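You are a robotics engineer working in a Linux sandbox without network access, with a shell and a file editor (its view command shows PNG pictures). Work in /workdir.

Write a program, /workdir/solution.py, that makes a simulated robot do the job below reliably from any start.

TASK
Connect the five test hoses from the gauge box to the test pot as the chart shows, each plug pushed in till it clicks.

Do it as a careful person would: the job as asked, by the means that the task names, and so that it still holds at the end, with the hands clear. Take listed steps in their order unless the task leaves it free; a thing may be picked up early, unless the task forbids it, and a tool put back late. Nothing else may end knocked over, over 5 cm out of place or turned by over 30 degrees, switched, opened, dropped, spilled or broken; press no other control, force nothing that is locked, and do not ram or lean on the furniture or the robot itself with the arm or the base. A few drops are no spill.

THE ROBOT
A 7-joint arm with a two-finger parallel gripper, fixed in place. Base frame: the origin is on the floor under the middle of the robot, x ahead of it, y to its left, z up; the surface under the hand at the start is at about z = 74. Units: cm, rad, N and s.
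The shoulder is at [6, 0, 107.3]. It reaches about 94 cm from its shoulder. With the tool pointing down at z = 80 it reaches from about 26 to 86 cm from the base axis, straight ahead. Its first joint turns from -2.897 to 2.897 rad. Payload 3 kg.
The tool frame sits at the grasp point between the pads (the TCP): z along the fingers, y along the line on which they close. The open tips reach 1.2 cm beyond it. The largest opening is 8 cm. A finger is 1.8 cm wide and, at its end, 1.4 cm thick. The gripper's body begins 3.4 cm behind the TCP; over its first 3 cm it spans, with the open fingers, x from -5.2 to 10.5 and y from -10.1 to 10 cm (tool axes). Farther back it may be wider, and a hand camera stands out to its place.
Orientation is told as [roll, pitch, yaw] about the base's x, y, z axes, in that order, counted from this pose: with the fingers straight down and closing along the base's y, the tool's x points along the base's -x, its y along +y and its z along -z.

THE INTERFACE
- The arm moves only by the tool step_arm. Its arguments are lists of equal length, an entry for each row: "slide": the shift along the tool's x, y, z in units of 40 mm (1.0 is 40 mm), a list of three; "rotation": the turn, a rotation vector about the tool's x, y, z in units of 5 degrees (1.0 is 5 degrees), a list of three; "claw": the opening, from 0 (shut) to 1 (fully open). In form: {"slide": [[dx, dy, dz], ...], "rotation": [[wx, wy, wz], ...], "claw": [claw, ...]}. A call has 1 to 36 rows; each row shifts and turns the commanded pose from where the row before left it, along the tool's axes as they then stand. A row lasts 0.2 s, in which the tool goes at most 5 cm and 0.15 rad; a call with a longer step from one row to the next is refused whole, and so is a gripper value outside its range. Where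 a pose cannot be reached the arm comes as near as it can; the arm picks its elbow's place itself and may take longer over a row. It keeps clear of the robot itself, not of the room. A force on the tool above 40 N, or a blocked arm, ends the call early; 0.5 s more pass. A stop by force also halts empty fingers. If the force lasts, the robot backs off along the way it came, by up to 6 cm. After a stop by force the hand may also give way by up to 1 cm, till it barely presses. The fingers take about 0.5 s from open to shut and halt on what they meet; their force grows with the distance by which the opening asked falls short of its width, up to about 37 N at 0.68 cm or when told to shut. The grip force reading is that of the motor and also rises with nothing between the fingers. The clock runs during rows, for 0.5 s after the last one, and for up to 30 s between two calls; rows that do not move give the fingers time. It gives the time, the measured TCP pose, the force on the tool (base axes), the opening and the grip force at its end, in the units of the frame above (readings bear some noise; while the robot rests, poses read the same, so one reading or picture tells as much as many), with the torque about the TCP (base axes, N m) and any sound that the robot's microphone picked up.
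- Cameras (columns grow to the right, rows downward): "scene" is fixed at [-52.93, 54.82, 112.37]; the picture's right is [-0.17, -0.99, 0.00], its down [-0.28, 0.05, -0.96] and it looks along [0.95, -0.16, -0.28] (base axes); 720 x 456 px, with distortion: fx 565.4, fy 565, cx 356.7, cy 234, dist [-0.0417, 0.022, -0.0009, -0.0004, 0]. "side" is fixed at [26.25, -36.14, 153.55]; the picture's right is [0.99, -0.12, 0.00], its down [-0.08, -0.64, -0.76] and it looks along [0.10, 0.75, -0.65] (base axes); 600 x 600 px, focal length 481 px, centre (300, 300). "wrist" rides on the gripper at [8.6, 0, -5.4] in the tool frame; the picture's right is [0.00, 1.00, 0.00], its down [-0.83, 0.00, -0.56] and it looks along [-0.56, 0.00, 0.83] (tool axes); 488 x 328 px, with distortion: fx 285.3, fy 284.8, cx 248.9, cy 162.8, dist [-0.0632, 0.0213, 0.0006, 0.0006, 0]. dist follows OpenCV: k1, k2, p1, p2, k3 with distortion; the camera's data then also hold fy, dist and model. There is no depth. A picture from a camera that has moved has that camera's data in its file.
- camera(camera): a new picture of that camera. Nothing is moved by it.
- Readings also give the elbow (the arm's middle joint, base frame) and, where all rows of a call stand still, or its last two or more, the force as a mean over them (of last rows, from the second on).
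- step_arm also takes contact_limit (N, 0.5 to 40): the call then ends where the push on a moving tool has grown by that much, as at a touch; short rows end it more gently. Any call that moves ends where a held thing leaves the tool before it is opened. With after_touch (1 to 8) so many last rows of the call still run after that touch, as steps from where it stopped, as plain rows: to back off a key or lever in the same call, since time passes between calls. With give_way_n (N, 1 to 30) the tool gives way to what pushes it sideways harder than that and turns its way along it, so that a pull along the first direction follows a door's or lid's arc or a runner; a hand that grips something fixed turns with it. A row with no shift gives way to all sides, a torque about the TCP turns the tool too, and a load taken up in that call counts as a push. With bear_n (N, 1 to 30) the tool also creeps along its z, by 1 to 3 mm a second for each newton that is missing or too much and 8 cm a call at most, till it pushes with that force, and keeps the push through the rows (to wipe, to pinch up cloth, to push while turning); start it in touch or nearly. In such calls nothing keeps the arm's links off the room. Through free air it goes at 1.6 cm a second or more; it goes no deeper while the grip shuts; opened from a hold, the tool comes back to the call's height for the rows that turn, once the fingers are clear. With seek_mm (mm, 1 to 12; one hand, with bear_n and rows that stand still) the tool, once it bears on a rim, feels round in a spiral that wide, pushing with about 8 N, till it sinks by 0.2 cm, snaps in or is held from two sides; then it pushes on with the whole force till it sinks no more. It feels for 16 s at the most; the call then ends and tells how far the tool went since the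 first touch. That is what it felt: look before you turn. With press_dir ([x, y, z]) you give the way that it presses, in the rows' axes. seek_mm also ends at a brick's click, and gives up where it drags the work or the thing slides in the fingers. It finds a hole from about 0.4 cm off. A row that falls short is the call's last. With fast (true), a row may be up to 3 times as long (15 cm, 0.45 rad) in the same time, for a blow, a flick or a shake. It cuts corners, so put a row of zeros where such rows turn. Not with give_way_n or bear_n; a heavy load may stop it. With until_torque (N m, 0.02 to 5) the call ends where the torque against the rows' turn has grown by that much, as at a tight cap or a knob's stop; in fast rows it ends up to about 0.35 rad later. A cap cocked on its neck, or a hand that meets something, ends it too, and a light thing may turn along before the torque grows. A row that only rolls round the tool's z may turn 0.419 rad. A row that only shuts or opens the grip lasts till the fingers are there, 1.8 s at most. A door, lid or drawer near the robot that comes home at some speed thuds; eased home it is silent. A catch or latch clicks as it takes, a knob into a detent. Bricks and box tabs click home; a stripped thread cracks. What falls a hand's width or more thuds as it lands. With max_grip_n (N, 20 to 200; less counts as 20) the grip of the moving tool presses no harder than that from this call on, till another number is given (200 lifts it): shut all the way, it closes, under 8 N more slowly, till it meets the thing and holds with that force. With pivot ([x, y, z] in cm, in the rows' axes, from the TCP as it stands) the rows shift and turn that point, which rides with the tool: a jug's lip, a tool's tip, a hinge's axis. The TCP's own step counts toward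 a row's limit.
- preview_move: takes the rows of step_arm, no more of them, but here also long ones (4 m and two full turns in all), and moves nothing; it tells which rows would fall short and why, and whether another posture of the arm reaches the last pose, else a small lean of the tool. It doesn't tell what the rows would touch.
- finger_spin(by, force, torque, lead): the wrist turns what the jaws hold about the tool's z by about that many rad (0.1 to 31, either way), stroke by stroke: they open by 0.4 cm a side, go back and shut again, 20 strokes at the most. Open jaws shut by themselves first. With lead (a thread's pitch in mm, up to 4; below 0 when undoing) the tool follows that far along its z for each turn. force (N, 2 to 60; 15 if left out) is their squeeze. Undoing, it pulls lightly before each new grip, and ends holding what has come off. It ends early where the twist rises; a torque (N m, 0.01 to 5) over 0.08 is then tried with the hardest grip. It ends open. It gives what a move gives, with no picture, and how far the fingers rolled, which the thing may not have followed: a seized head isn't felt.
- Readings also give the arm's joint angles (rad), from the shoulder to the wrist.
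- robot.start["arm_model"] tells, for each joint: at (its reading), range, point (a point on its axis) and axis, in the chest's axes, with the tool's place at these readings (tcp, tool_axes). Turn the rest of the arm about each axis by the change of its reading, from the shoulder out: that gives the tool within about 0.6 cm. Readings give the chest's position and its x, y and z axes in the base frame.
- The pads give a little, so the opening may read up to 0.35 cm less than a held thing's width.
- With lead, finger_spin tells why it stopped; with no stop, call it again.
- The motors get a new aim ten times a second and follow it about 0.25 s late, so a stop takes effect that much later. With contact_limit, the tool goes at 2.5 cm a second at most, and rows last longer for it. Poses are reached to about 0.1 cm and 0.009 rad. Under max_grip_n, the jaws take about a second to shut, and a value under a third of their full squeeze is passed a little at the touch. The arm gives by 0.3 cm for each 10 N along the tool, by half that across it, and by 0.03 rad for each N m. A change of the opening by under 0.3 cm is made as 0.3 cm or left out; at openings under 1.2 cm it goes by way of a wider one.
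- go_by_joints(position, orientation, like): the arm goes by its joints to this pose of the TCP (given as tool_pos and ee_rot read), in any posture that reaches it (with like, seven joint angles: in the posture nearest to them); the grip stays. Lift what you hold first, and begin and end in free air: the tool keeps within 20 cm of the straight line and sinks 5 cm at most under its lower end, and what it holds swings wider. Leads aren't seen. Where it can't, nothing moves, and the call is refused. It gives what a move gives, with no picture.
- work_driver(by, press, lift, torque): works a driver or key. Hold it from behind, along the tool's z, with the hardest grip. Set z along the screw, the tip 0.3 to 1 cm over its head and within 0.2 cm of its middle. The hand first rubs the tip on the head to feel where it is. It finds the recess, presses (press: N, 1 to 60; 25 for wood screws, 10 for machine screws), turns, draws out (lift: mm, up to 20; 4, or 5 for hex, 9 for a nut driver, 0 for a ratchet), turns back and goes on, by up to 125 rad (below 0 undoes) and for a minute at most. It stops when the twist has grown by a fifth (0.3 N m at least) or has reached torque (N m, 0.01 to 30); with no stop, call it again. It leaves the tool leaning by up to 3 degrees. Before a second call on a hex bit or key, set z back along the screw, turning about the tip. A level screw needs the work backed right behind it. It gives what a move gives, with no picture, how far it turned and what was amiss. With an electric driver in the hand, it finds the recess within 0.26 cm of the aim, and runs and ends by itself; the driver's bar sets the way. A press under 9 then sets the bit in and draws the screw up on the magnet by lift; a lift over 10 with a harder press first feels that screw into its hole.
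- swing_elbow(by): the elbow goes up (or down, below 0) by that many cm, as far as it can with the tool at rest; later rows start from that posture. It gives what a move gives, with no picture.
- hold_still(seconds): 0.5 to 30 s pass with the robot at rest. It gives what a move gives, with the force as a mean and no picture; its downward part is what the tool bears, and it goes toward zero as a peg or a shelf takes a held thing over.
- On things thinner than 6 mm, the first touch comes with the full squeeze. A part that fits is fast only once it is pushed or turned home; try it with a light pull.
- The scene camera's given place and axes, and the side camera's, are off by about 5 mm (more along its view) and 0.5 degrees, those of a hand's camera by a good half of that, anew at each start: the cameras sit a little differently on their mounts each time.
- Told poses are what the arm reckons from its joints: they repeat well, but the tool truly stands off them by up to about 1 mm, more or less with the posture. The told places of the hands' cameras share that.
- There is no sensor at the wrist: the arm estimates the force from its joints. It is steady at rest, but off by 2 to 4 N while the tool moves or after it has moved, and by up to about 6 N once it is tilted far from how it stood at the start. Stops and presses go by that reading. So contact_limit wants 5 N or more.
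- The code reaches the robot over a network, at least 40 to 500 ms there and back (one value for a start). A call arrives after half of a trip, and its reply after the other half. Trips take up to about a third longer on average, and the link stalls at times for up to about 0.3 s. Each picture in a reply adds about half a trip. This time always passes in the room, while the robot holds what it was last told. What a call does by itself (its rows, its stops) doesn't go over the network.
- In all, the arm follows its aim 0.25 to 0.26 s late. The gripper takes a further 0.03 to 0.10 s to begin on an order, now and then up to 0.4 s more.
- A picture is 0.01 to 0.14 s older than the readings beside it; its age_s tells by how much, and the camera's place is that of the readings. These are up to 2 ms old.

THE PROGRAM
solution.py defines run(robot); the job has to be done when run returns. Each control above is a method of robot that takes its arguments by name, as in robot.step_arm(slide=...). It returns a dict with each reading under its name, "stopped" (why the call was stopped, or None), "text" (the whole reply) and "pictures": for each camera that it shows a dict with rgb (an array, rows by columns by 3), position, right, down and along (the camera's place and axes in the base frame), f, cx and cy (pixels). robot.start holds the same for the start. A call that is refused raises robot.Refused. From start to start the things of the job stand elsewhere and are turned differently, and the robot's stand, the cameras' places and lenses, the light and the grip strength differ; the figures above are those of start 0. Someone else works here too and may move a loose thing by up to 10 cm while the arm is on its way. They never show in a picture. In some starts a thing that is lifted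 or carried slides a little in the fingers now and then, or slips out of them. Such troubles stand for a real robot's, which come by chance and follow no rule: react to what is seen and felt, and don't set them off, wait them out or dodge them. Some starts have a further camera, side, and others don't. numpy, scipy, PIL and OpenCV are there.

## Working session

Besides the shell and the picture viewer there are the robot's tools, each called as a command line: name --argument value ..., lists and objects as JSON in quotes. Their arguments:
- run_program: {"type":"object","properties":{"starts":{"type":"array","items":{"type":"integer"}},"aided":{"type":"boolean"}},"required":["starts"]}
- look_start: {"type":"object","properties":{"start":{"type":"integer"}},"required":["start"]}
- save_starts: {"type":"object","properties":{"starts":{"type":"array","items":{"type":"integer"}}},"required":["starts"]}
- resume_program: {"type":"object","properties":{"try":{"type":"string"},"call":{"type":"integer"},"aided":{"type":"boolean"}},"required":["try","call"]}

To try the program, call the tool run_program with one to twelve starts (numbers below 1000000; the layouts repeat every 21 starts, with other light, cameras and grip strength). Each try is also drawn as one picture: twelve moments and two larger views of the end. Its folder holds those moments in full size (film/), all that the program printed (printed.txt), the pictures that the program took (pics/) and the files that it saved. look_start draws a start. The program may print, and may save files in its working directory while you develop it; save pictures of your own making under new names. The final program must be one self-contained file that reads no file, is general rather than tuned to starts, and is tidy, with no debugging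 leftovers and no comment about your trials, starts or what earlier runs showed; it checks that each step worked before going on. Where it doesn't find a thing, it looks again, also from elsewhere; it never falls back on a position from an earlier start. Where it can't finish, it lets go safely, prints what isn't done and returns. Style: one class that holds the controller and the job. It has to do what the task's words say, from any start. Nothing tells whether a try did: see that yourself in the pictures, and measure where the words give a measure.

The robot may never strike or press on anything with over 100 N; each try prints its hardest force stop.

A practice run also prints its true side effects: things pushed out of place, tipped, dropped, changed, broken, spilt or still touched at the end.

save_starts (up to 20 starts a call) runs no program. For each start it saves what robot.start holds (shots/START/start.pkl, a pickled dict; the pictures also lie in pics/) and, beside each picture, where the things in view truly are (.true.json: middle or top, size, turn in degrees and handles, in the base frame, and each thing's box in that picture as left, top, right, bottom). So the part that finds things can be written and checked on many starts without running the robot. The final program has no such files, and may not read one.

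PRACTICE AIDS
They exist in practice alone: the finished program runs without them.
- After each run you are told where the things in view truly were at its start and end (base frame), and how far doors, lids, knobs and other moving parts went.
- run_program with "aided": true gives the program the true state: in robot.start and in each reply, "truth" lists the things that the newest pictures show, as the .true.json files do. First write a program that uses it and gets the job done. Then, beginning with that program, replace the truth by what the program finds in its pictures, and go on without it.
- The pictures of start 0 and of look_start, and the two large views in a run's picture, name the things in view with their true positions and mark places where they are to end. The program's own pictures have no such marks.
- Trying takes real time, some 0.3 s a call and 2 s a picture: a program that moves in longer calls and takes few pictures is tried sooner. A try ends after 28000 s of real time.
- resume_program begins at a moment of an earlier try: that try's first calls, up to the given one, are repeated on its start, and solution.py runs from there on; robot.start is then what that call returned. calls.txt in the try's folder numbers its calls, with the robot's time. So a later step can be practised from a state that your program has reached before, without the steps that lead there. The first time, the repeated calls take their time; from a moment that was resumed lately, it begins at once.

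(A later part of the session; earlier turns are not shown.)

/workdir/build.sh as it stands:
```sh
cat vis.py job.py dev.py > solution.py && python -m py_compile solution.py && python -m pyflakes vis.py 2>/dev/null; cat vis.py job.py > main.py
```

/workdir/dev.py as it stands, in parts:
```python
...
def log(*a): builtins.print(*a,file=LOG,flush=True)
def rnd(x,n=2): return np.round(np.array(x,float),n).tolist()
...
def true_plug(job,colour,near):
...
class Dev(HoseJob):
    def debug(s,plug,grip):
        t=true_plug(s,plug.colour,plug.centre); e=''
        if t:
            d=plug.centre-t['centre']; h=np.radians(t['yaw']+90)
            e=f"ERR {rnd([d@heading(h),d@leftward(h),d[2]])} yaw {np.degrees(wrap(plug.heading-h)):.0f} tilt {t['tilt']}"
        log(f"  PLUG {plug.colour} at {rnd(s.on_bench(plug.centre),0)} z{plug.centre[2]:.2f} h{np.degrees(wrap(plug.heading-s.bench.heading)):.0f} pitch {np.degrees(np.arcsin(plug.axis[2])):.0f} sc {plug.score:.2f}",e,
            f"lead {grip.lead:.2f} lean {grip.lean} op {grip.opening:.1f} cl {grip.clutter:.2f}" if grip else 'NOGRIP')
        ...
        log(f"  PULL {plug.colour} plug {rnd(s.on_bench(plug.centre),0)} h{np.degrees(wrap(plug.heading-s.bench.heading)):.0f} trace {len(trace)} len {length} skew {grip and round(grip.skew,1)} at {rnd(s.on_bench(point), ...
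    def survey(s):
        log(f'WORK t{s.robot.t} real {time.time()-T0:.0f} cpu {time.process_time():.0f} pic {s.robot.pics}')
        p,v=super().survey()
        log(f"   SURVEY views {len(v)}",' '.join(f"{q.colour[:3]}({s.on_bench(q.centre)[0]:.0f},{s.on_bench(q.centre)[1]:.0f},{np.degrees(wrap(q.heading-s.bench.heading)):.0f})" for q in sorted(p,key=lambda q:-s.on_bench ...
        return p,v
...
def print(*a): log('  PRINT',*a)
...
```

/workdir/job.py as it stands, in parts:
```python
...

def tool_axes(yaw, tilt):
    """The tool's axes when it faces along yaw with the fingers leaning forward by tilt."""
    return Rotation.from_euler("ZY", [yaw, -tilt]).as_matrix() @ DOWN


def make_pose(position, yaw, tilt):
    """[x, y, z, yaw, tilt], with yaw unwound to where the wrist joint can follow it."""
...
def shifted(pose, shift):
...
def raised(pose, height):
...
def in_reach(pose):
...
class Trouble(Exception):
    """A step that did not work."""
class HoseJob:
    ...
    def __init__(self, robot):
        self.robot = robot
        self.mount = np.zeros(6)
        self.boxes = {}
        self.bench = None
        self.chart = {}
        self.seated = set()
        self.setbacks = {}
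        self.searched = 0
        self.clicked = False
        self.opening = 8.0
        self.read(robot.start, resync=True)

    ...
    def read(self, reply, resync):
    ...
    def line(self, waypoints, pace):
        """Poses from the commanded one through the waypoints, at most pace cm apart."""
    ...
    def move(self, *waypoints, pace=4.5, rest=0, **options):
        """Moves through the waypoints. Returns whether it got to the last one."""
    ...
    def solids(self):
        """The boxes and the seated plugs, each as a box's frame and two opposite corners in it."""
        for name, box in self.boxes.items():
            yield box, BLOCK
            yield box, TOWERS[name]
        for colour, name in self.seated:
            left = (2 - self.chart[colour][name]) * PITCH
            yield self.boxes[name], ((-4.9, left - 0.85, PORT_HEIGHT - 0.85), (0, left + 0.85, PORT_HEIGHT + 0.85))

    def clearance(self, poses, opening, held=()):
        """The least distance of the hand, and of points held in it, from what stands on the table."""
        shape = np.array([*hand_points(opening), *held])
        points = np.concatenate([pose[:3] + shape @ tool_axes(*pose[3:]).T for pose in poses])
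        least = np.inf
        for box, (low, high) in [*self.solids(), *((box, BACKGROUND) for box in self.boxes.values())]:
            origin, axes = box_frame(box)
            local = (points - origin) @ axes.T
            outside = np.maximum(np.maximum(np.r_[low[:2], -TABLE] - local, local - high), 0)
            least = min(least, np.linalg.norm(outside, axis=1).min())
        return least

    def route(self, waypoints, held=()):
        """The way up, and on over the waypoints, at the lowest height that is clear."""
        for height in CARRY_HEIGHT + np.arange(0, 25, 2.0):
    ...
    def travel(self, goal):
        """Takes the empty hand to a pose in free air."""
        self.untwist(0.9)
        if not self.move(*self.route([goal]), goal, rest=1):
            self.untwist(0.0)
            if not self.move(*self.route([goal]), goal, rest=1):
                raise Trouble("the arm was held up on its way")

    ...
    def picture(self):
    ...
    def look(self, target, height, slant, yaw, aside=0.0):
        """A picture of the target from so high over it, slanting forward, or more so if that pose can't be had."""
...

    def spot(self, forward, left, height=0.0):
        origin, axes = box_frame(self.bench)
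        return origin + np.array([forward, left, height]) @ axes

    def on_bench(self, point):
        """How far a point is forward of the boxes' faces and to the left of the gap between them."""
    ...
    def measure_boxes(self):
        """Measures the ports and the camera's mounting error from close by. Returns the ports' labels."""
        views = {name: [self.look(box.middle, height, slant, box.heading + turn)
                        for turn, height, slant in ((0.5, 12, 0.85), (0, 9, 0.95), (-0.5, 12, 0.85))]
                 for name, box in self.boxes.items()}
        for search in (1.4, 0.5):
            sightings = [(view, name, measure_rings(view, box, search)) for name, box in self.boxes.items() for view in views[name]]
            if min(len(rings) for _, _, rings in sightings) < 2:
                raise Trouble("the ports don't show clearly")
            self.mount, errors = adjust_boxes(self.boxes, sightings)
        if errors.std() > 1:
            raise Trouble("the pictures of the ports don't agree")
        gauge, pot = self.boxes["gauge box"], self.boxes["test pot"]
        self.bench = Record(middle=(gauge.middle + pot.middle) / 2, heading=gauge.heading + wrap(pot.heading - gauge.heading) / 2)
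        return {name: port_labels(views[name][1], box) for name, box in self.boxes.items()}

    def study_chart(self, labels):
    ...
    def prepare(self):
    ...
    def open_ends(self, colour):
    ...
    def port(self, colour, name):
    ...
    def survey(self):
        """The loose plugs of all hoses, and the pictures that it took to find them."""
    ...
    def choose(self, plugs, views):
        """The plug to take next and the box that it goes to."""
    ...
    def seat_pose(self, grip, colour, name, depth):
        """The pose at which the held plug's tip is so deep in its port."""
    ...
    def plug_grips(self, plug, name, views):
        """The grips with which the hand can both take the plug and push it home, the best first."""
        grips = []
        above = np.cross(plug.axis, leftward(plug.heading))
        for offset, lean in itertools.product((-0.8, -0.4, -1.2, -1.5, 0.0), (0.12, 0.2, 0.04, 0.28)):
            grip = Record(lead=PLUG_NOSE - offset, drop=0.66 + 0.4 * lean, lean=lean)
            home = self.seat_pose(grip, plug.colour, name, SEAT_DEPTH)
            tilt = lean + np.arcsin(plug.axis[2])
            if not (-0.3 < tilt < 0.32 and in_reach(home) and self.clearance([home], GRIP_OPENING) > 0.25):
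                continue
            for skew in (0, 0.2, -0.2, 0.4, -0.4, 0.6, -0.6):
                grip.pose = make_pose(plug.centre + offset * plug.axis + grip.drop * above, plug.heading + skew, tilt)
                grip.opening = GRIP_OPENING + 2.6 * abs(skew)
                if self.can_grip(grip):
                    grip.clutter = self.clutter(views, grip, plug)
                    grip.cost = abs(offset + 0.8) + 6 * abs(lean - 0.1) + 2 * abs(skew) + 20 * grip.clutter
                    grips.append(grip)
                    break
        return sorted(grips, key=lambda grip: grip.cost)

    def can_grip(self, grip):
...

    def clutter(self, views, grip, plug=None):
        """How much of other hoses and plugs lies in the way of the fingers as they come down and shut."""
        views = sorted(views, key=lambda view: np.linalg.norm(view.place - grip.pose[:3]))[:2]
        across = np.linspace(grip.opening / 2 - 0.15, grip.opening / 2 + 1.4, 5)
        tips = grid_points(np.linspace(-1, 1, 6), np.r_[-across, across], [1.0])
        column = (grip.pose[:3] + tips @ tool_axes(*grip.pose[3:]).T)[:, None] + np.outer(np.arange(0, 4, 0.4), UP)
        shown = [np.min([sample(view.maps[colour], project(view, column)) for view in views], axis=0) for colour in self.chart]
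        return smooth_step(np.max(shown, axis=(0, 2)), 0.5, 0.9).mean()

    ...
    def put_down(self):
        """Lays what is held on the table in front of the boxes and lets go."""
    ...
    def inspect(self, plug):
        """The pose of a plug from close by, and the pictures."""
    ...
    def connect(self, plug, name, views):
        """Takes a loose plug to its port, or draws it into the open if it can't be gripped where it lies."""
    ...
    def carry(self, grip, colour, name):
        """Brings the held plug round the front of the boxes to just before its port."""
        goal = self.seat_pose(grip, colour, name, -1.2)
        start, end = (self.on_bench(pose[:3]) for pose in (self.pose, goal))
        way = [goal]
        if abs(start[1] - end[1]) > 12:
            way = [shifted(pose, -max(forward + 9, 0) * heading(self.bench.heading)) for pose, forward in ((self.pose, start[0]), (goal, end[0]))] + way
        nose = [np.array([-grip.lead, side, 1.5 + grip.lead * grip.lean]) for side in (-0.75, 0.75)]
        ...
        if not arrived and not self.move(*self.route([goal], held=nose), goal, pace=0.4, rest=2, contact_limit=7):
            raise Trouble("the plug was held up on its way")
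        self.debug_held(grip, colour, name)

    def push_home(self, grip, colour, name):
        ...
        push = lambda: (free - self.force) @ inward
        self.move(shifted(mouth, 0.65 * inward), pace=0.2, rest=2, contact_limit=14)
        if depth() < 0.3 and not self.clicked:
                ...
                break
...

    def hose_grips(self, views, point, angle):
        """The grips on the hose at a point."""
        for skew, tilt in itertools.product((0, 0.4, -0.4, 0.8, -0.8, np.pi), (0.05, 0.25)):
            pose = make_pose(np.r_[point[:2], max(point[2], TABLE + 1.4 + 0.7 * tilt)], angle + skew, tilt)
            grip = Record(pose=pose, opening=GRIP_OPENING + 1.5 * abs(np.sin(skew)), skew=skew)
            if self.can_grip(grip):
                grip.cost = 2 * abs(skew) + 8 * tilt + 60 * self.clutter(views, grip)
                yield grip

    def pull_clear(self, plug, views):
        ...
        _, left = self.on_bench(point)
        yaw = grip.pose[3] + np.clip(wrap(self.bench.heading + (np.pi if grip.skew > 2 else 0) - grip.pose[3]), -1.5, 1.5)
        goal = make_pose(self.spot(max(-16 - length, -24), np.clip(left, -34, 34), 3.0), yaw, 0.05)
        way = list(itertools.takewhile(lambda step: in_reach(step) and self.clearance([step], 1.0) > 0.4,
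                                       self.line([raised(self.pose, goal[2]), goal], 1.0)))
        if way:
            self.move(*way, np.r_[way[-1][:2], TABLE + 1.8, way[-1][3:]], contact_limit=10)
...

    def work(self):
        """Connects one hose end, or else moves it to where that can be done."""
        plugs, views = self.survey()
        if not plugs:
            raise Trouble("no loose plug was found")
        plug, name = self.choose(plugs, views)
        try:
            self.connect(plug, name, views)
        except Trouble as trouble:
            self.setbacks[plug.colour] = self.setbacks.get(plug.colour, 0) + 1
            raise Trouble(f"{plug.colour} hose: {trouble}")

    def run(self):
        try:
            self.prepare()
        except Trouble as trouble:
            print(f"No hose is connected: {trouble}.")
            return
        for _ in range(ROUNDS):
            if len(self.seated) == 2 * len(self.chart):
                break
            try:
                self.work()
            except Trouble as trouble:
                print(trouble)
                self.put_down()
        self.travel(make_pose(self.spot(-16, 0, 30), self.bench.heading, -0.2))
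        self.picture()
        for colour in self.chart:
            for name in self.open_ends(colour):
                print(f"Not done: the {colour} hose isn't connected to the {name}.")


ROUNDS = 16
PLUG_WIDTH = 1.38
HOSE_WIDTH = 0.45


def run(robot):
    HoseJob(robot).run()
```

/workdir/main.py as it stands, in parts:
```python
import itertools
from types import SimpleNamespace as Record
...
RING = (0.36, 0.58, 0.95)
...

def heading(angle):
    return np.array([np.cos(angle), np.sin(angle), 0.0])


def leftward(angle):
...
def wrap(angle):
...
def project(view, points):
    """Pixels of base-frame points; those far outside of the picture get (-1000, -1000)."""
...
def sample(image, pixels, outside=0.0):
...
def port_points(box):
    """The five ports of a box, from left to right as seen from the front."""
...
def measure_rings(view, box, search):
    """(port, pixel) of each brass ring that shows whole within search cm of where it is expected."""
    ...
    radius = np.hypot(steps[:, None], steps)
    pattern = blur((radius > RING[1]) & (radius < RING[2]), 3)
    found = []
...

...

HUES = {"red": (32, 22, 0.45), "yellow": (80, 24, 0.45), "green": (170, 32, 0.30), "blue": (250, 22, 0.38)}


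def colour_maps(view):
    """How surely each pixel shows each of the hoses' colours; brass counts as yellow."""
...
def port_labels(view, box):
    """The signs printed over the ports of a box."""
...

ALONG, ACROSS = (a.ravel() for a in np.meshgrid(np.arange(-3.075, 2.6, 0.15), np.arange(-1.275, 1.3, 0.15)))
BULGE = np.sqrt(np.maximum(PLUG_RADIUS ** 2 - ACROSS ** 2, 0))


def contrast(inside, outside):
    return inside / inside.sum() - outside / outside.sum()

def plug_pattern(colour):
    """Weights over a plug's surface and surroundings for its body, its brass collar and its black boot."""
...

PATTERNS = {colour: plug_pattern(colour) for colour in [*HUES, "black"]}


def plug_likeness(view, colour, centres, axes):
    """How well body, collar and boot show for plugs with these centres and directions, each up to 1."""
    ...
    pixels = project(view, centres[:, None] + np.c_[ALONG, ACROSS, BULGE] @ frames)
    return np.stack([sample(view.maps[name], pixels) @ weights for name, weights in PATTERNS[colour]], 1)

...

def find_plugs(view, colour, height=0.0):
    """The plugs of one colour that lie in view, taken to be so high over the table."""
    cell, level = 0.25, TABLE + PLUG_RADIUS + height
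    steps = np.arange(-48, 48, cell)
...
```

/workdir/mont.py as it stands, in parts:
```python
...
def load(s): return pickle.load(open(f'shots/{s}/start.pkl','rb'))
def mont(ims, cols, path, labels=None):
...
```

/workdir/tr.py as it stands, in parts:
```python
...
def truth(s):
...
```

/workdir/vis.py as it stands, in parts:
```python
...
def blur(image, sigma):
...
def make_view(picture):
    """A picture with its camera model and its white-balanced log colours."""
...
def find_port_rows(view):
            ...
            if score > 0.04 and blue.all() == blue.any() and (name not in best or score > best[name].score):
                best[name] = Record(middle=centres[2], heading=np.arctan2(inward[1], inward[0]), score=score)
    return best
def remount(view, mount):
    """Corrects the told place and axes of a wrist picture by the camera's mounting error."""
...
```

View /workdir/tmp/a.png

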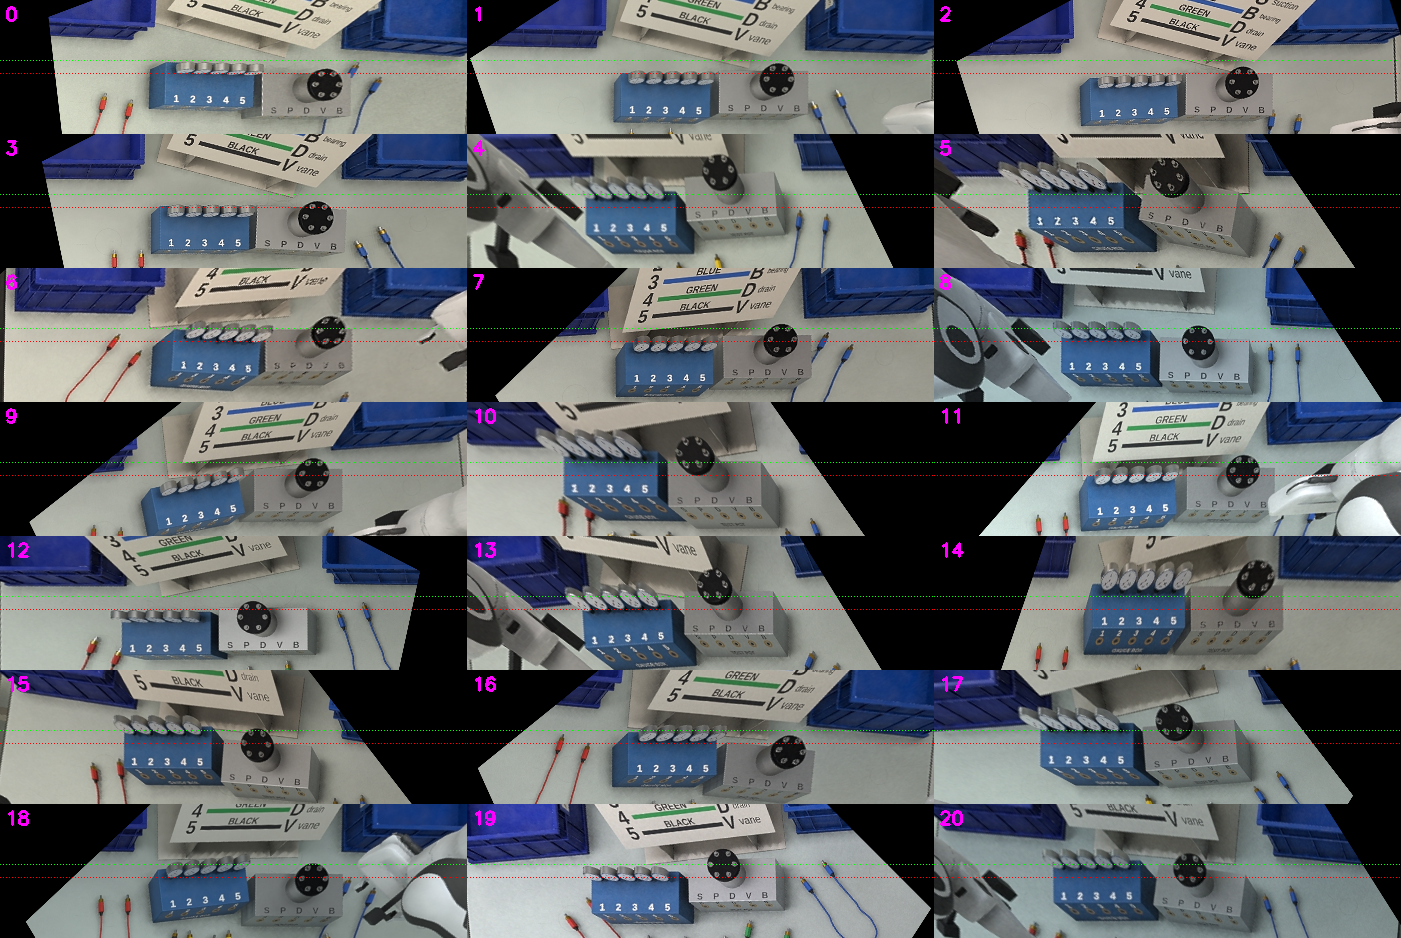

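```bash
cd /workdir && cp job.py job_011.py && cp vis.py vis_011.py && python - <<'E'
import re
v=open('vis.py').read()
head_end=v.index('def heading(angle):')
head='''"""Connects the five test hoses from the gauge box to the test pot as the chart shows.

The wrist camera measures the ports and reads the chart. Then, plug by plug, the robot surveys the
table, takes a plug between its fingers, pushes it into its port until it clicks, and tries it with
a light pull. Lengths are in cm, angles in rad, forces in N; a pose is [x, y, z, yaw, tilt].
"""
import itertools
from types import SimpleNamespace as Record

import cv2
import numpy as np
from scipy import ndimage
from scipy.optimize import least_squares, linear_sum_assignment
from scipy.spatial.transform import Rotation

UP = np.array([0.0, 0.0, 1.0])
TABLE = 74.0

# The robot
DOWN = np.diag([-1.0, 1.0, -1.0])
SHOULDER = np.array([6.0, 0.0, 107.3])
CAMERA_PLACE = np.array([8.6, 0.0, -5.4])
CAMERA_TILT = 0.594
CARRY_HEIGHT = TABLE + 8.0
GRIP_OPENING = 2.6
ROUNDS = 32

# The boxes; solids are opposite corners (inward, leftward, upward) from the foot of a face's middle
BOX_HEIGHT = 7.0
PORT_HEIGHT = 4.2
PITCH = 4.6
RING_RADII = (0.58, 0.95)
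BLOCK = ((0, -12.5, 0), (12, 12.5, BOX_HEIGHT))
TOWERS = {"gauge box": ((4, -11.6, 0), (11, 11.6, 13)), "test pot": ((2, -4.2, 0), (10, 4.2, 13))}
BACKGROUND = ((14, -90, 0), (60, 90, 40))

# The hoses; a hue is its middle and half width in degrees, and its least strength
HUES = {"red": (32, 22, 0.45), "yellow": (80, 24, 0.45), "green": (170, 32, 0.30), "blue": (250, 22, 0.38)}
HOSE_WIDTH = 0.45
PLUG_WIDTH = 1.38
PLUG_RADIUS = 0.75
PLUG_NOSE = 3.05
SEAT_DEPTH = 1.28

# A grid over a plug and its surroundings, and how much its body, collar and boot count
ALONG, ACROSS = (a.ravel() for a in np.meshgrid(np.arange(-3.075, 2.6, 0.15), np.arange(-1.275, 1.3, 0.15)))
BULGE = np.sqrt(np.maximum(PLUG_RADIUS ** 2 - ACROSS ** 2, 0))
PART_WEIGHTS = np.array([0.6, 0.25, 0.15])


'''
v=head+v[head_end:]
v=v.replace('''HUES = {"red": (32, 22, 0.45), "yellow": (80, 24, 0.45), "green": (170, 32, 0.30), "blue": (250, 22, 0.38)}


def colour_maps''','def colour_maps')
v=v.replace('''ALONG, ACROSS = (a.ravel() for a in np.meshgrid(np.arange(-3.075, 2.6, 0.15), np.arange(-1.275, 1.3, 0.15)))
BULGE = np.sqrt(np.maximum(PLUG_RADIUS ** 2 - ACROSS ** 2, 0))


def contrast''','def contrast')
v=v.replace('(radius > RING[1]) & (radius < RING[2])','(radius > RING_RADII[0]) & (radius < RING_RADII[1])')
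v=v.replace('''def plug_pattern(colour):''','''@functools.lru_cache
def plug_pattern(colour):''').replace('''PATTERNS = {colour: plug_pattern(colour) for colour in [*HUES, "black"]}


''','').replace('PATTERNS[colour]','plug_pattern(colour)').replace('import itertools','import functools\nimport itertools')
v=v.replace('''def find_plugs(view, colour, height=0.0):
    """The plugs of one colour that lie in view, taken to be so high over the table."""
    cell, level = 0.25, TABLE + PLUG_RADIUS + height''','''def find_plugs(view, colour):
    """The plugs of one colour that lie in view."""
    cell, level = 0.25, TABLE + PLUG_RADIUS''')
v=v.replace('''def colour_maps(view):''','''def top_strip(view, box, turn=0.0, margin=0.0):
    """The row of signs on a box's top with a margin round it, seen from above at a pixel a millimetre."""
    angle = box.heading + turn
    inward, left = (np.arange(round(10 * (low - margin)), round(10 * (high + margin))) / 10 for low, high in ((0.3, 3.3), (-11.3, 11.3)))
    origin = box.middle + (BOX_HEIGHT - PORT_HEIGHT) * UP
    return sample(view.log[..., 0], project(view, origin + inward[:, None, None] * heading(angle) + left[:, None] * leftward(angle)))


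def follow_box(view, box):
    """Finds a box again by the signs on its top: how well they match, and its middle and heading."""
    def match(turn, margin=12.0):
        scores = cv2.matchTemplate(top_strip(view, box, turn, margin), box.signs, cv2.TM_CCOEFF_NORMED)
        inward, left = np.array(np.unravel_index(scores.argmax(), scores.shape)) / 10 - margin
        return scores.max(), turn, box.middle + inward * heading(box.heading + turn) + left * leftward(box.heading + turn)

    rough = max(np.linspace(-0.48, 0.48, 25), key=lambda turn: match(turn)[0])
    score, turn, middle = max((match(rough + turn) for turn in np.linspace(-0.024, 0.024, 13)), key=lambda found: found[0])
    return Record(score=score, middle=middle, heading=box.heading + turn)


def colour_maps(view):''')
open('vis.py','w').write(v)

j=open('job.py').read()
j='\n\n'+j[j.index('def tool_axes'):]
j=j.replace('''ROUNDS = 16
PLUG_WIDTH = 1.38
HOSE_WIDTH = 0.45


''','')
j=re.sub(r' *self\.debug\w*\(.*\n','',j)
j=j.replace('def clutter(self, views, grip, plug=None):','def clutter(self, views, grip):').replace('self.clutter(views, grip, plug)','self.clutter(views, grip)')
j=j.replace('''            if not self.move(*self.route([goal]), goal, rest=1):
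                raise Trouble("the arm was held up on its way")
''','''            if not self.move(*self.route([goal]), goal, rest=1):
                raise Trouble("the arm was held up on its way")
        self.read(self.reply, resync=True)
''')
j=j.replace('''            raise Trouble("the plug was held up on its way")
''','''            raise Trouble("the plug was held up on its way")
        self.read(self.reply, resync=True)
''')
j=j.replace('''        self.move(shifted(mouth, 0.65 * inward), pace=0.2, rest=2, contact_limit=14)''','''        self.move(shifted(mouth, -0.8 * inward), shifted(mouth, 0.65 * inward), pace=0.2, rest=2, contact_limit=14)''')
j=j.replace('''        gauge, pot = self.boxes["gauge box"], self.boxes["test pot"]
        self.bench = Record(middle=(gauge.middle + pot.middle) / 2, heading=gauge.heading + wrap(pot.heading - gauge.heading) / 2)
        return {name: port_labels(views[name][1], box) for name, box in self.boxes.items()}
''','''        for name, box in self.boxes.items():
            box.signs = top_strip(views[name][1], box)
        return {name: port_labels(views[name][1], box) for name, box in self.boxes.items()}

    def check_box(self, name):
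        """Whether a box still stands where it did and holds its plugs. Takes note of any change."""
        box, height, unchanged = self.boxes[name], 11, True
        for _ in range(5):
            view = self.look(box.middle, height, 0.85, box.heading)
            found = follow_box(view, box)
            if found.score > 0.5 and height == 11 and np.abs(port_points(found) - port_points(box)).max() < 0.15:
                free = [port for port, _ in measure_rings(view, box, 0.4)]
                lost = {(colour, name) for colour, ports in self.chart.items() if ports[name] in free} & self.seated
                self.seated -= lost
                return unchanged and not lost
            if found.score > 0.5:
                box.middle, box.heading, height, unchanged = found.middle, found.heading, 11, False
            else:
                height += 8
        raise Trouble(f"the {name} wasn't found again")
''')
j=j.replace('for turn, height, slant in ((0.5, 12, 0.85), (0, 9, 0.95), (-0.5, 12, 0.85))]','for turn, height, slant in ((0.5, 12, 0.85), (0, 11, 0.85), (-0.5, 12, 0.85))]')
j=j.replace('''        self.bench = None
''','')
j=j.replace('''    def spot(self, forward, left, height=0.0):''','''    @property
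    def bench(self):
        """The middle and heading of the two boxes' faces taken together."""
        gauge, pot = self.boxes["gauge box"], self.boxes["test pot"]
        return Record(middle=(gauge.middle + pot.middle) / 2, heading=gauge.heading + wrap(pot.heading - gauge.heading) / 2)

    def spot(self, forward, left, height=0.0):''')
j=j.replace('''        for skew, tilt in itertools.product((0, 0.4, -0.4, 0.8, -0.8, np.pi), (0.05, 0.25)):
            pose = make_pose(np.r_[point[:2], max(point[2], TABLE + 1.4 + 0.7 * tilt)], angle + skew, tilt)
            grip = Record(pose=pose, opening=GRIP_OPENING + 1.5 * abs(np.sin(skew)), skew=skew)
            if self.can_grip(grip):
                grip.cost = 2 * abs(skew) + 8 * tilt + 60 * self.clutter(views, grip)''','''        for back, skew, tilt in itertools.product((0, np.pi), (0, 0.4, -0.4, 0.8, -0.8), (0.05, 0.25)):
            pose = make_pose(np.r_[point[:2], max(point[2], TABLE + 1.4 + 0.7 * tilt)], angle + back + skew, tilt)
            grip = Record(pose=pose, opening=GRIP_OPENING + 1.5 * abs(np.sin(skew)), back=back)
            if self.can_grip(grip):
                grip.cost = 2 * back + 2 * abs(skew) + 8 * tilt + 60 * self.clutter(views, grip)''')
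j=j.replace('''        yaw = grip.pose[3] + np.clip(wrap(self.bench.heading + (np.pi if grip.skew > 2 else 0) - grip.pose[3]), -1.5, 1.5)
        goal = make_pose(self.spot(max(-16 - length, -24), np.clip(left, -34, 34), 3.0), yaw, 0.05)
        way = list(itertools.takewhile(lambda step: in_reach(step) and self.clearance([step], 1.0) > 0.4,
                                       self.line([raised(self.pose, goal[2]), goal], 1.0)))
        if way:''','''        goal = self.spot(max(-16 - length, -24), np.clip(left, -34, 34), 3.0)
        turn = np.clip(wrap(self.bench.heading + grip.back - grip.pose[3]), -1.5, 1.5)
        ways = [self.line([raised(self.pose, goal[2]), np.r_[goal, grip.pose[3] + share * turn, 0.05]], 1.0) for share in (1, 0.5, 0)]
        way = max((list(itertools.takewhile(lambda step: in_reach(step) and self.clearance([step], 1.0) > 0.4, way)) for way in ways), key=len)
        if way:''')
a=j.index('    def work(self):'); b=j.index('def run(robot):')
j=j[:a]+'''    def work(self):
        """Connects one hose end, or else moves it to where that can be done."""
        plugs, views = self.survey()
        if not plugs:
            raise Trouble("no loose plug was found")
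        plug, name = self.choose(plugs, views)
        if not self.check_box(name):
            return
        try:
            self.connect(plug, name, views)
        except Trouble as trouble:
            self.setbacks[plug.colour] = self.setbacks.get(plug.colour, 0) + 1
            raise Trouble(f"{plug.colour} hose: {trouble}")

    def connect_all(self):
        """Works until all plugs are in and a look at both boxes bears that out."""
        doubtful = False
        for _ in range(ROUNDS):
            try:
                if doubtful or self.complete():
                    doubtful = False
                    for name in self.boxes:
                        self.check_box(name)
                    if self.complete():
                        return
                self.work()
            except (Trouble, self.robot.Refused) as trouble:
                print(f"Trying again: {trouble}.")
                self.read(self.reply, resync=True)
                self.put_down()
                doubtful = True

    def complete(self):
        return len(self.seated) == 2 * len(self.chart)

    def run(self):
        try:
            self.prepare()
            self.connect_all()
            self.travel(make_pose(self.spot(-16, 0, 30), self.bench.heading, -0.2))
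        except (Trouble, self.robot.Refused) as trouble:
            print(f"Stopped: {trouble}.")
        if not self.chart:
            print("Not done: no hose is connected.")
        for colour in self.chart or ():
            for name in self.open_ends(colour):
                print(f"Not done: the {colour} hose isn't connected to the {name}.")


'''+j[b:]
open('job.py','w').write(j)

d=open('dev.py').read()
a=d.index('    def debug(s,plug,grip):'); b=d.index('    def survey(s):')
d=d[:a]+'''    def inspect(s,plug):
        plug,views=super().inspect(plug)
        t=true_plug(s,plug.colour,plug.centre); e=''
        if t:
            d=plug.centre-t['centre']; h=np.radians(t['yaw']+90)
            e=f"ERR {rnd([d@heading(h),d@leftward(h),d[2]],1)} yaw {np.degrees(wrap(plug.heading-h)):.0f} tilt {t['tilt']}"
        log(f"  PLUG {plug.colour} at {rnd(s.on_bench(plug.centre),0)} z{plug.centre[2]:.2f} h{np.degrees(wrap(plug.heading-s.bench.heading)):.0f} pitch {np.degrees(np.arcsin(plug.axis[2])):.0f} sc {plug.score:.2f}",e)
        return plug,views
    def take(s,grip,width):
        log(f"  TAKE at {rnd(s.on_bench(grip.pose[:3]),0)} z{grip.pose[2]:.1f} yaw {np.degrees(wrap(grip.pose[3]-s.bench.heading)):.0f} tilt {grip.pose[4]:.2f} op {grip.opening:.1f} cost {grip.cost:.1f}",f"lead {grip.lead:.2f} cl {grip.clutter:.2f}" if width>1 else 'HOSE')
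        super().take(grip,width)
    def carry(s,grip,colour,name):
        super().carry(grip,colour,name)
        if not s.robot.truth: return
        s.picture(); t=true_plug(s,colour,s.position)
        if t:
            h=s.boxes[name].heading; goal=s.seat_pose(grip,colour,name,-1.2)[:3]; d=t['centre']-(s.port(colour,name)+(-1.2-PLUG_NOSE)*heading(h))-(s.position-goal); e=s.position-goal
            log(f"  HELD {colour} off {rnd([d@heading(h),d@leftward(h),d[2]],1)} yaw {np.degrees(wrap(np.radians(t['yaw']+90)-h)):.0f} tilt {t['tilt']} drift {rnd([e@heading(h),e@leftward(h),e[2]],1)}")
    def pull_clear(s,plug,views):
        log(f"  PULL {plug.colour} plug {rnd(s.on_bench(plug.centre),0)} h{np.degrees(wrap(plug.heading-s.bench.heading)):.0f}")
        super().pull_clear(plug,views)
    def check_box(s,name):
        global follow_box
        f=follow_box; hist=[]; n=len(s.seated)
        def spy(view,box):
            r=f(view,box); hist.append(f"{r.score:.2f}/{np.abs(port_points(r)-port_points(box)).max():.2f} free {[p for p,_ in measure_rings(view,box,0.4)]}"); return r
        follow_box=spy
        try: ok=super().check_box(name); return ok
        finally: follow_box=f; log('   BOX' if len(hist)==1 and n==len(s.seated) else '  BOXCHANGE',name,*hist,'seated',sorted(s.chart[c][b] for c,b in s.seated if b==name),'pic',s.robot.pics)
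'''+d[b:]
open('dev.py','w').write(d)
E
sh build.sh; python - <<'E'
import ast,sys
src=open('/workdir/main.py').read()
print(len(src.split('\n')), max(len(l) for l in src.split('\n')))
E
sed -n '/def connect_all/,$p' job.py
```

```text
1015 152
    def connect_all(self):
        """Works until all plugs are in and a look at both boxes bears that out."""
        doubtful = False
        for _ in range(ROUNDS):
            try:
                if doubtful or self.complete():
                    doubtful = False
                    for name in self.boxes:
                        self.check_box(name)
                    if self.complete():
                        return
                self.work()
            except (Trouble, self.robot.Refused) as trouble:
                print(f"Trying again: {trouble}.")
                self.read(self.reply, resync=True)
                self.put_down()
                doubtful = True

    def complete(self):
        return len(self.seated) == 2 * len(self.chart)

    def run(self):
        try:
            self.prepare()
            self.connect_all()
            self.travel(make_pose(self.spot(-16, 0, 30), self.bench.heading, -0.2))
        except (Trouble, self.robot.Refused) as trouble:
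            print(f"Stopped: {trouble}.")
        if not self.chart:
            print("Not done: no hose is connected.")
        for colour in self.chart or ():
            for name in self.open_ends(colour):
                print(f"Not done: the {colour} hose isn't connected to the {name}.")


def run(robot):
    HoseJob(robot).run()
```

```bash
cd /workdir && cat t4.py | head -20; cat > t5.py <<'E'
from vis import *
import pickle,glob,os,json,time,copy
from PIL import Image
d='runs/011_start0'
S=pickle.load(open(d+'/state.pkl','rb'))
F=sorted(glob.glob(d+'/pics/*_wrist.png'),key=lambda f:int(os.path.basename(f).split('_')[0]))
def V(n):
    p=json.load(open(F[n][:-4]+'.json')); p['rgb']=np.array(Image.open(F[n]).convert('RGB')); return remount(make_view(p),S['mount'])
for name,t,others in (('gauge box',4,(3,5,2,10,11)),('test pot',7,(6,8,1,12,11))):
    box=S['boxes'][name]; box.signs=top_strip(V(t),box)
    for n in others:
        v=V(n)
        for df,dl,dh in ((0,0,0),(7,-6,0.3),(-8,4.6,-0.1)):
            b=copy.copy(box); b.middle=box.middle+df*heading(box.heading)+dl*leftward(box.heading); b.heading+=dh
            t0=time.time(); r=follow_box(v,b)
            print(name,n,(df,dl,dh),'%.2f'%r.score,np.round(np.abs(port_points(r)-port_points(box)).max(),2),'%.2fs'%(time.time()-t0))
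E
python t5.py
```

```text
from t2 import *
import time
for s in (0,5,7,11,18):
    V,B,m=calib(f'007_start{s}')
    T=[t for t in truth(s)+truth(s+21 if s<19 else s) if 'plug' in t['name']]
    out={}
    t0=time.time()
    for v in V[9:14]:
        v.maps=colour_maps(v)
        for c in v.maps:
            for p in find_plugs(v,c):
                t=min([t for t in T if t['name'].startswith(c)],key=lambda t:np.linalg.norm(t['centre']-p.centre))
                e=p.centre-t['centre']; h=np.radians(t['yaw']+90)
                if np.linalg.norm(e)<1.5: out.setdefault(c,[]).append((e@heading(h),e@leftward(h),np.degrees(wrap(p.heading-h)),*p.parts,p.score))
                elif p.score>.3: print('  false',c,p.centre.round(),p.parts.round(2),p.score.round(2))
    print(s,round(time.time()-t0,1))
    for c,o in out.items(): o=np.array(o); print('  ',c,len(o),'med',np.median(o,0).round(2),'maxerr',np.abs(o[:,:3]).max(0).round(2),'min',o[:,3:].min(0).round(2))
gauge box 3 (0, 0, 0) 0.74 0.76 0.73s
gauge box 3 (7, -6, 0.3) 0.74 0.78 0.77s
gauge box 3 (-8, 4.6, -0.1) 0.74 0.74 0.80s
gauge box 5 (0, 0, 0) 0.71 0.73 0.76s
gauge box 5 (7, -6, 0.3) 0.71 0.7 0.69s
gauge box 5 (-8, 4.6, -0.1) 0.71 0.71 0.72s
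gauge box 2 (0, 0, 0) 0.74 8.0 0.72s
gauge box 2 (7, -6, 0.3) 0.74 8.02 0.80s
gauge box 2 (-8, 4.6, -0.1) 0.73 0.36 0.70s
gauge box 10 (0, 0, 0) 0.46 9.43 0.59s
gauge box 10 (7, -6, 0.3) 1.00 17.37 0.58s
gauge box 10 (-8, 4.6, -0.1) 0.44 7.07 0.77s
gauge box 11 (0, 0, 0) 1.00 16.99 0.66s
gauge box 11 (7, -6, 0.3) 1.00 12.14 0.82s
gauge box 11 (-8, 4.6, -0.1) 0.37 10.78 0.75s
test pot 6 (0, 0, 0) 0.88 0.03 0.51s
test pot 6 (7, -6, 0.3) 0.88 0.06 0.57s
test pot 6 (-8, 4.6, -0.1) 0.89 0.06 0.58s
test pot 8 (0, 0, 0) 0.75 0.03 0.63s
test pot 8 (7, -6, 0.3) 0.75 0.0 0.51s
test pot 8 (-8, 4.6, -0.1) 0.75 0.0 0.72s
test pot 1 (0, 0, 0) 0.91 0.03 0.71s
test pot 1 (7, -6, 0.3) 0.91 0.13 0.71s
test pot 1 (-8, 4.6, -0.1) 0.91 0.09 0.72s
test pot 12 (0, 0, 0) 0.78 0.05 0.73s
test pot 12 (7, -6, 0.3) 0.79 0.12 0.73s
test pot 12 (-8, 4.6, -0.1) 0.80 0.06 0.74s
test pot 11 (0, 0, 0) 0.57 11.46 0.71s
test pot 11 (7, -6, 0.3) 1.00 16.15 0.70s
test pot 11 (-8, 4.6, -0.1) 0.53 11.69 0.72s
```

```bash
cd /workdir && cat > t6.py <<'E'
exec(open('t5.py').read().split('for name,t')[0])
from mont import mont
ims=[]
for name,ns in (('gauge box',(4,3,5,2,10)),('test pot',(7,6,8,1,12))):
    for n in ns:
        s=top_strip(V(n),S['boxes'][name],0,2.0); im=np.clip((s+2.2)*90,0,255).astype(np.uint8); im=np.dstack([im]*3); im[20,::4]=(255,0,0); im[50,::4]=(255,0,0)
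        ims.append(im[::-1,::-1])
mont(ims,5,'tmp/a.png')
E
python t6.py
```

```text
(no output)
```

View /workdir/tmp/a.png

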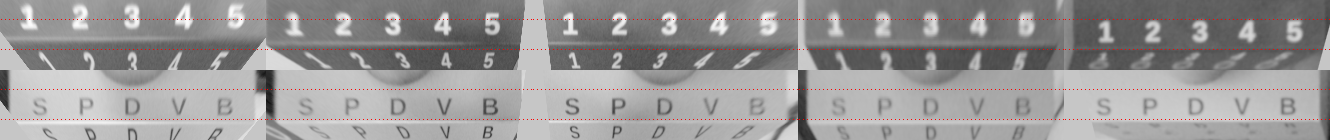

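```bash
cd /workdir && python - <<'E'
from tr import *
for s in (0,2,5,7,9): print([(t['name'],t['centre'],t.get('size')) for t in truth(s) if 'hose' not in t['name']])
exec(open('t5.py').read().split('for name,t')[0])
import vis
for name,t,others in (('gauge box',4,(3,5,2,10)),('test pot',7,(6,8,1,12))):
    box=S['boxes'][name]
    for H in (6.8,7.0,7.2,7.4,7.6,7.8,8.0):
        vis.BOX_HEIGHT=H
        a=top_strip(V(t),box).ravel()
        print(name,H,[round(np.corrcoef(a,top_strip(V(n),box).ravel())[0,1],2) for n in others])
E
```

```text
[('test pot', [58.9, 38.3, 80.4], [24.8, 12.0, 12.8])]
[('test pot', [63.3, 1.0, 80.4], [24.8, 12.0, 12.8])]
[('gauge box', [38.5, 64.7, 80.4], [24.8, 12.0, 12.9])]
[('test pot', [70.5, 5.9, 80.4], [24.8, 12.0, 12.8])]
[]
gauge box 6.8 [np.float64(0.47), np.float64(0.38), np.float64(0.51), np.float64(0.18)]
gauge box 7.0 [np.float64(0.5), np.float64(0.43), np.float64(0.53), np.float64(0.26)]
gauge box 7.2 [np.float64(0.54), np.float64(0.51), np.float64(0.59), np.float64(0.32)]
gauge box 7.4 [np.float64(0.7), np.float64(0.66), np.float64(0.76), np.float64(0.49)]
gauge box 7.6 [np.float64(0.89), np.float64(0.89), np.float64(0.91), np.float64(0.85)]
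gauge box 7.8 [np.float64(0.82), np.float64(0.79), np.float64(0.9), np.float64(0.8)]
gauge box 8.0 [np.float64(0.52), np.float64(0.54), np.float64(0.72), np.float64(0.45)]
test pot 6.8 [np.float64(0.64), np.float64(0.47), np.float64(0.82), np.float64(0.48)]
test pot 7.0 [np.float64(0.88), np.float64(0.75), np.float64(0.9), np.float64(0.77)]
test pot 7.2 [np.float64(0.7), np.float64(0.57), np.float64(0.79), np.float64(0.41)]
test pot 7.4 [np.float64(0.46), np.float64(0.41), np.float64(0.62), np.float64(0.2)]
test pot 7.6 [np.float64(0.5), np.float64(0.31), np.float64(0.47), np.float64(0.08)]
test pot 7.8 [np.float64(0.64), np.float64(0.06), np.float64(0.27), np.float64(0.02)]
test pot 8.0 [np.float64(0.66), np.float64(-0.06), np.float64(0.2), np.float64(0.01)]
```

```bash
cd /workdir && python - <<'E'
v=open('vis.py').read()
v=v.replace('BOX_HEIGHT = 7.0\n','TOPS = {"gauge box": 7.65, "test pot": 7.0}\n').replace('BLOCK = ((0, -12.5, 0), (12, 12.5, BOX_HEIGHT))','BLOCKS = {name: ((0, -12.5, 0), (12, 12.5, top)) for name, top in TOPS.items()}')
v=v.replace('Record(middle=centres[2], heading=np.arctan2(inward[1], inward[0]), score=score)','Record(middle=centres[2], heading=np.arctan2(inward[1], inward[0]), top=TOPS[name], score=score)')
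a=v.index('def top_strip'); b=v.index('def colour_maps')
v=v[:a]+'''def top_strip(view, box, turn=0.0, margin=0):
    """The row of signs on a box's top, seen from above at a pixel a millimetre, with a margin of so many pixels."""
    inward, left = (np.arange(low - margin, high + margin) / 10 for low, high in ((4, 32), (-113, 113)))
    angle = box.heading + turn
    points = box.middle + (box.top - PORT_HEIGHT) * UP + inward[:, None, None] * heading(angle) + left[:, None] * leftward(angle)
    strip = blur(sample(view.log[..., 0], project(view, points)), 1)
    return strip - cv2.blur(strip, (41, 1))


def follow_box(view, box):
    """Finds a box again by the signs on its top: how well they match, and its middle and heading."""
    def match(turn, margin=120):
        errors = cv2.matchTemplate(top_strip(view, box, turn, margin), box.signs, cv2.TM_SQDIFF)
        inward, left = (np.array(np.unravel_index(errors.argmin(), errors.shape)) - margin) / 10
        angle = box.heading + turn
        return Record(score=1 - errors.min() / (box.signs ** 2).sum(), turn=turn, heading=angle,
                      middle=box.middle + inward * heading(angle) + left * leftward(angle))

    rough = max(map(match, np.linspace(-0.48, 0.48, 25)), key=lambda found: found.score)
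    return max(map(match, rough.turn + np.linspace(-0.024, 0.024, 13)), key=lambda found: found.score)


'''+v[b:]
open('vis.py','w').write(v)
j=open('job.py').read()
j=j.replace('yield box, BLOCK\n','yield box, BLOCKS[name]\n')
open('job.py','w').write(j)
t=open('t5.py').read().replace("def V(n):","for k,b in S['boxes'].items(): b.top=TOPS[k]\ndef V(n):")
open('t5.py','w').write(t)
E
python t5.py; grep -n BLOCK job.py
```

```text
gauge box 3 (0, 0, 0) 0.90 0.0 0.64s
gauge box 3 (7, -6, 0.3) 0.90 0.0 0.65s
gauge box 3 (-8, 4.6, -0.1) 0.90 0.0 0.61s
gauge box 5 (0, 0, 0) 0.93 0.0 0.65s
gauge box 5 (7, -6, 0.3) 0.93 0.0 0.68s
gauge box 5 (-8, 4.6, -0.1) 0.93 0.0 0.70s
gauge box 2 (0, 0, 0) 0.93 0.12 0.57s
gauge box 2 (7, -6, 0.3) 0.94 0.13 0.62s
gauge box 2 (-8, 4.6, -0.1) 0.94 0.13 0.63s
gauge box 10 (0, 0, 0) 0.93 0.07 0.70s
gauge box 10 (7, -6, 0.3) 0.93 0.07 0.66s
gauge box 10 (-8, 4.6, -0.1) 0.93 0.07 0.68s
gauge box 11 (0, 0, 0) 0.22 9.51 0.61s
gauge box 11 (7, -6, 0.3) 0.23 10.99 0.55s
gauge box 11 (-8, 4.6, -0.1) 0.21 5.48 0.54s
test pot 6 (0, 0, 0) 0.74 0.03 0.65s
test pot 6 (7, -6, 0.3) 0.74 0.06 0.63s
test pot 6 (-8, 4.6, -0.1) 0.75 0.06 0.64s
test pot 8 (0, 0, 0) 0.87 0.03 0.70s
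test pot 8 (7, -6, 0.3) 0.86 0.0 0.65s
test pot 8 (-8, 4.6, -0.1) 0.87 0.06 0.51s
test pot 1 (0, 0, 0) 0.82 0.03 0.49s
test pot 1 (7, -6, 0.3) 0.82 0.06 0.54s
test pot 1 (-8, 4.6, -0.1) 0.84 0.06 0.61s
test pot 12 (0, 0, 0) 0.87 0.05 0.53s
test pot 12 (7, -6, 0.3) 0.88 0.12 0.57s
test pot 12 (-8, 4.6, -0.1) 0.90 0.06 0.56s
test pot 11 (0, 0, 0) 0.07 2.41 0.53s
test pot 11 (7, -6, 0.3) 0.07 2.08 0.63s
test pot 11 (-8, 4.6, -0.1) 0.07 2.0 0.71s
121:            yield box, BLOCKS[name]
```

```bash
cd /workdir && sh build.sh
```

```text
(no output)
```

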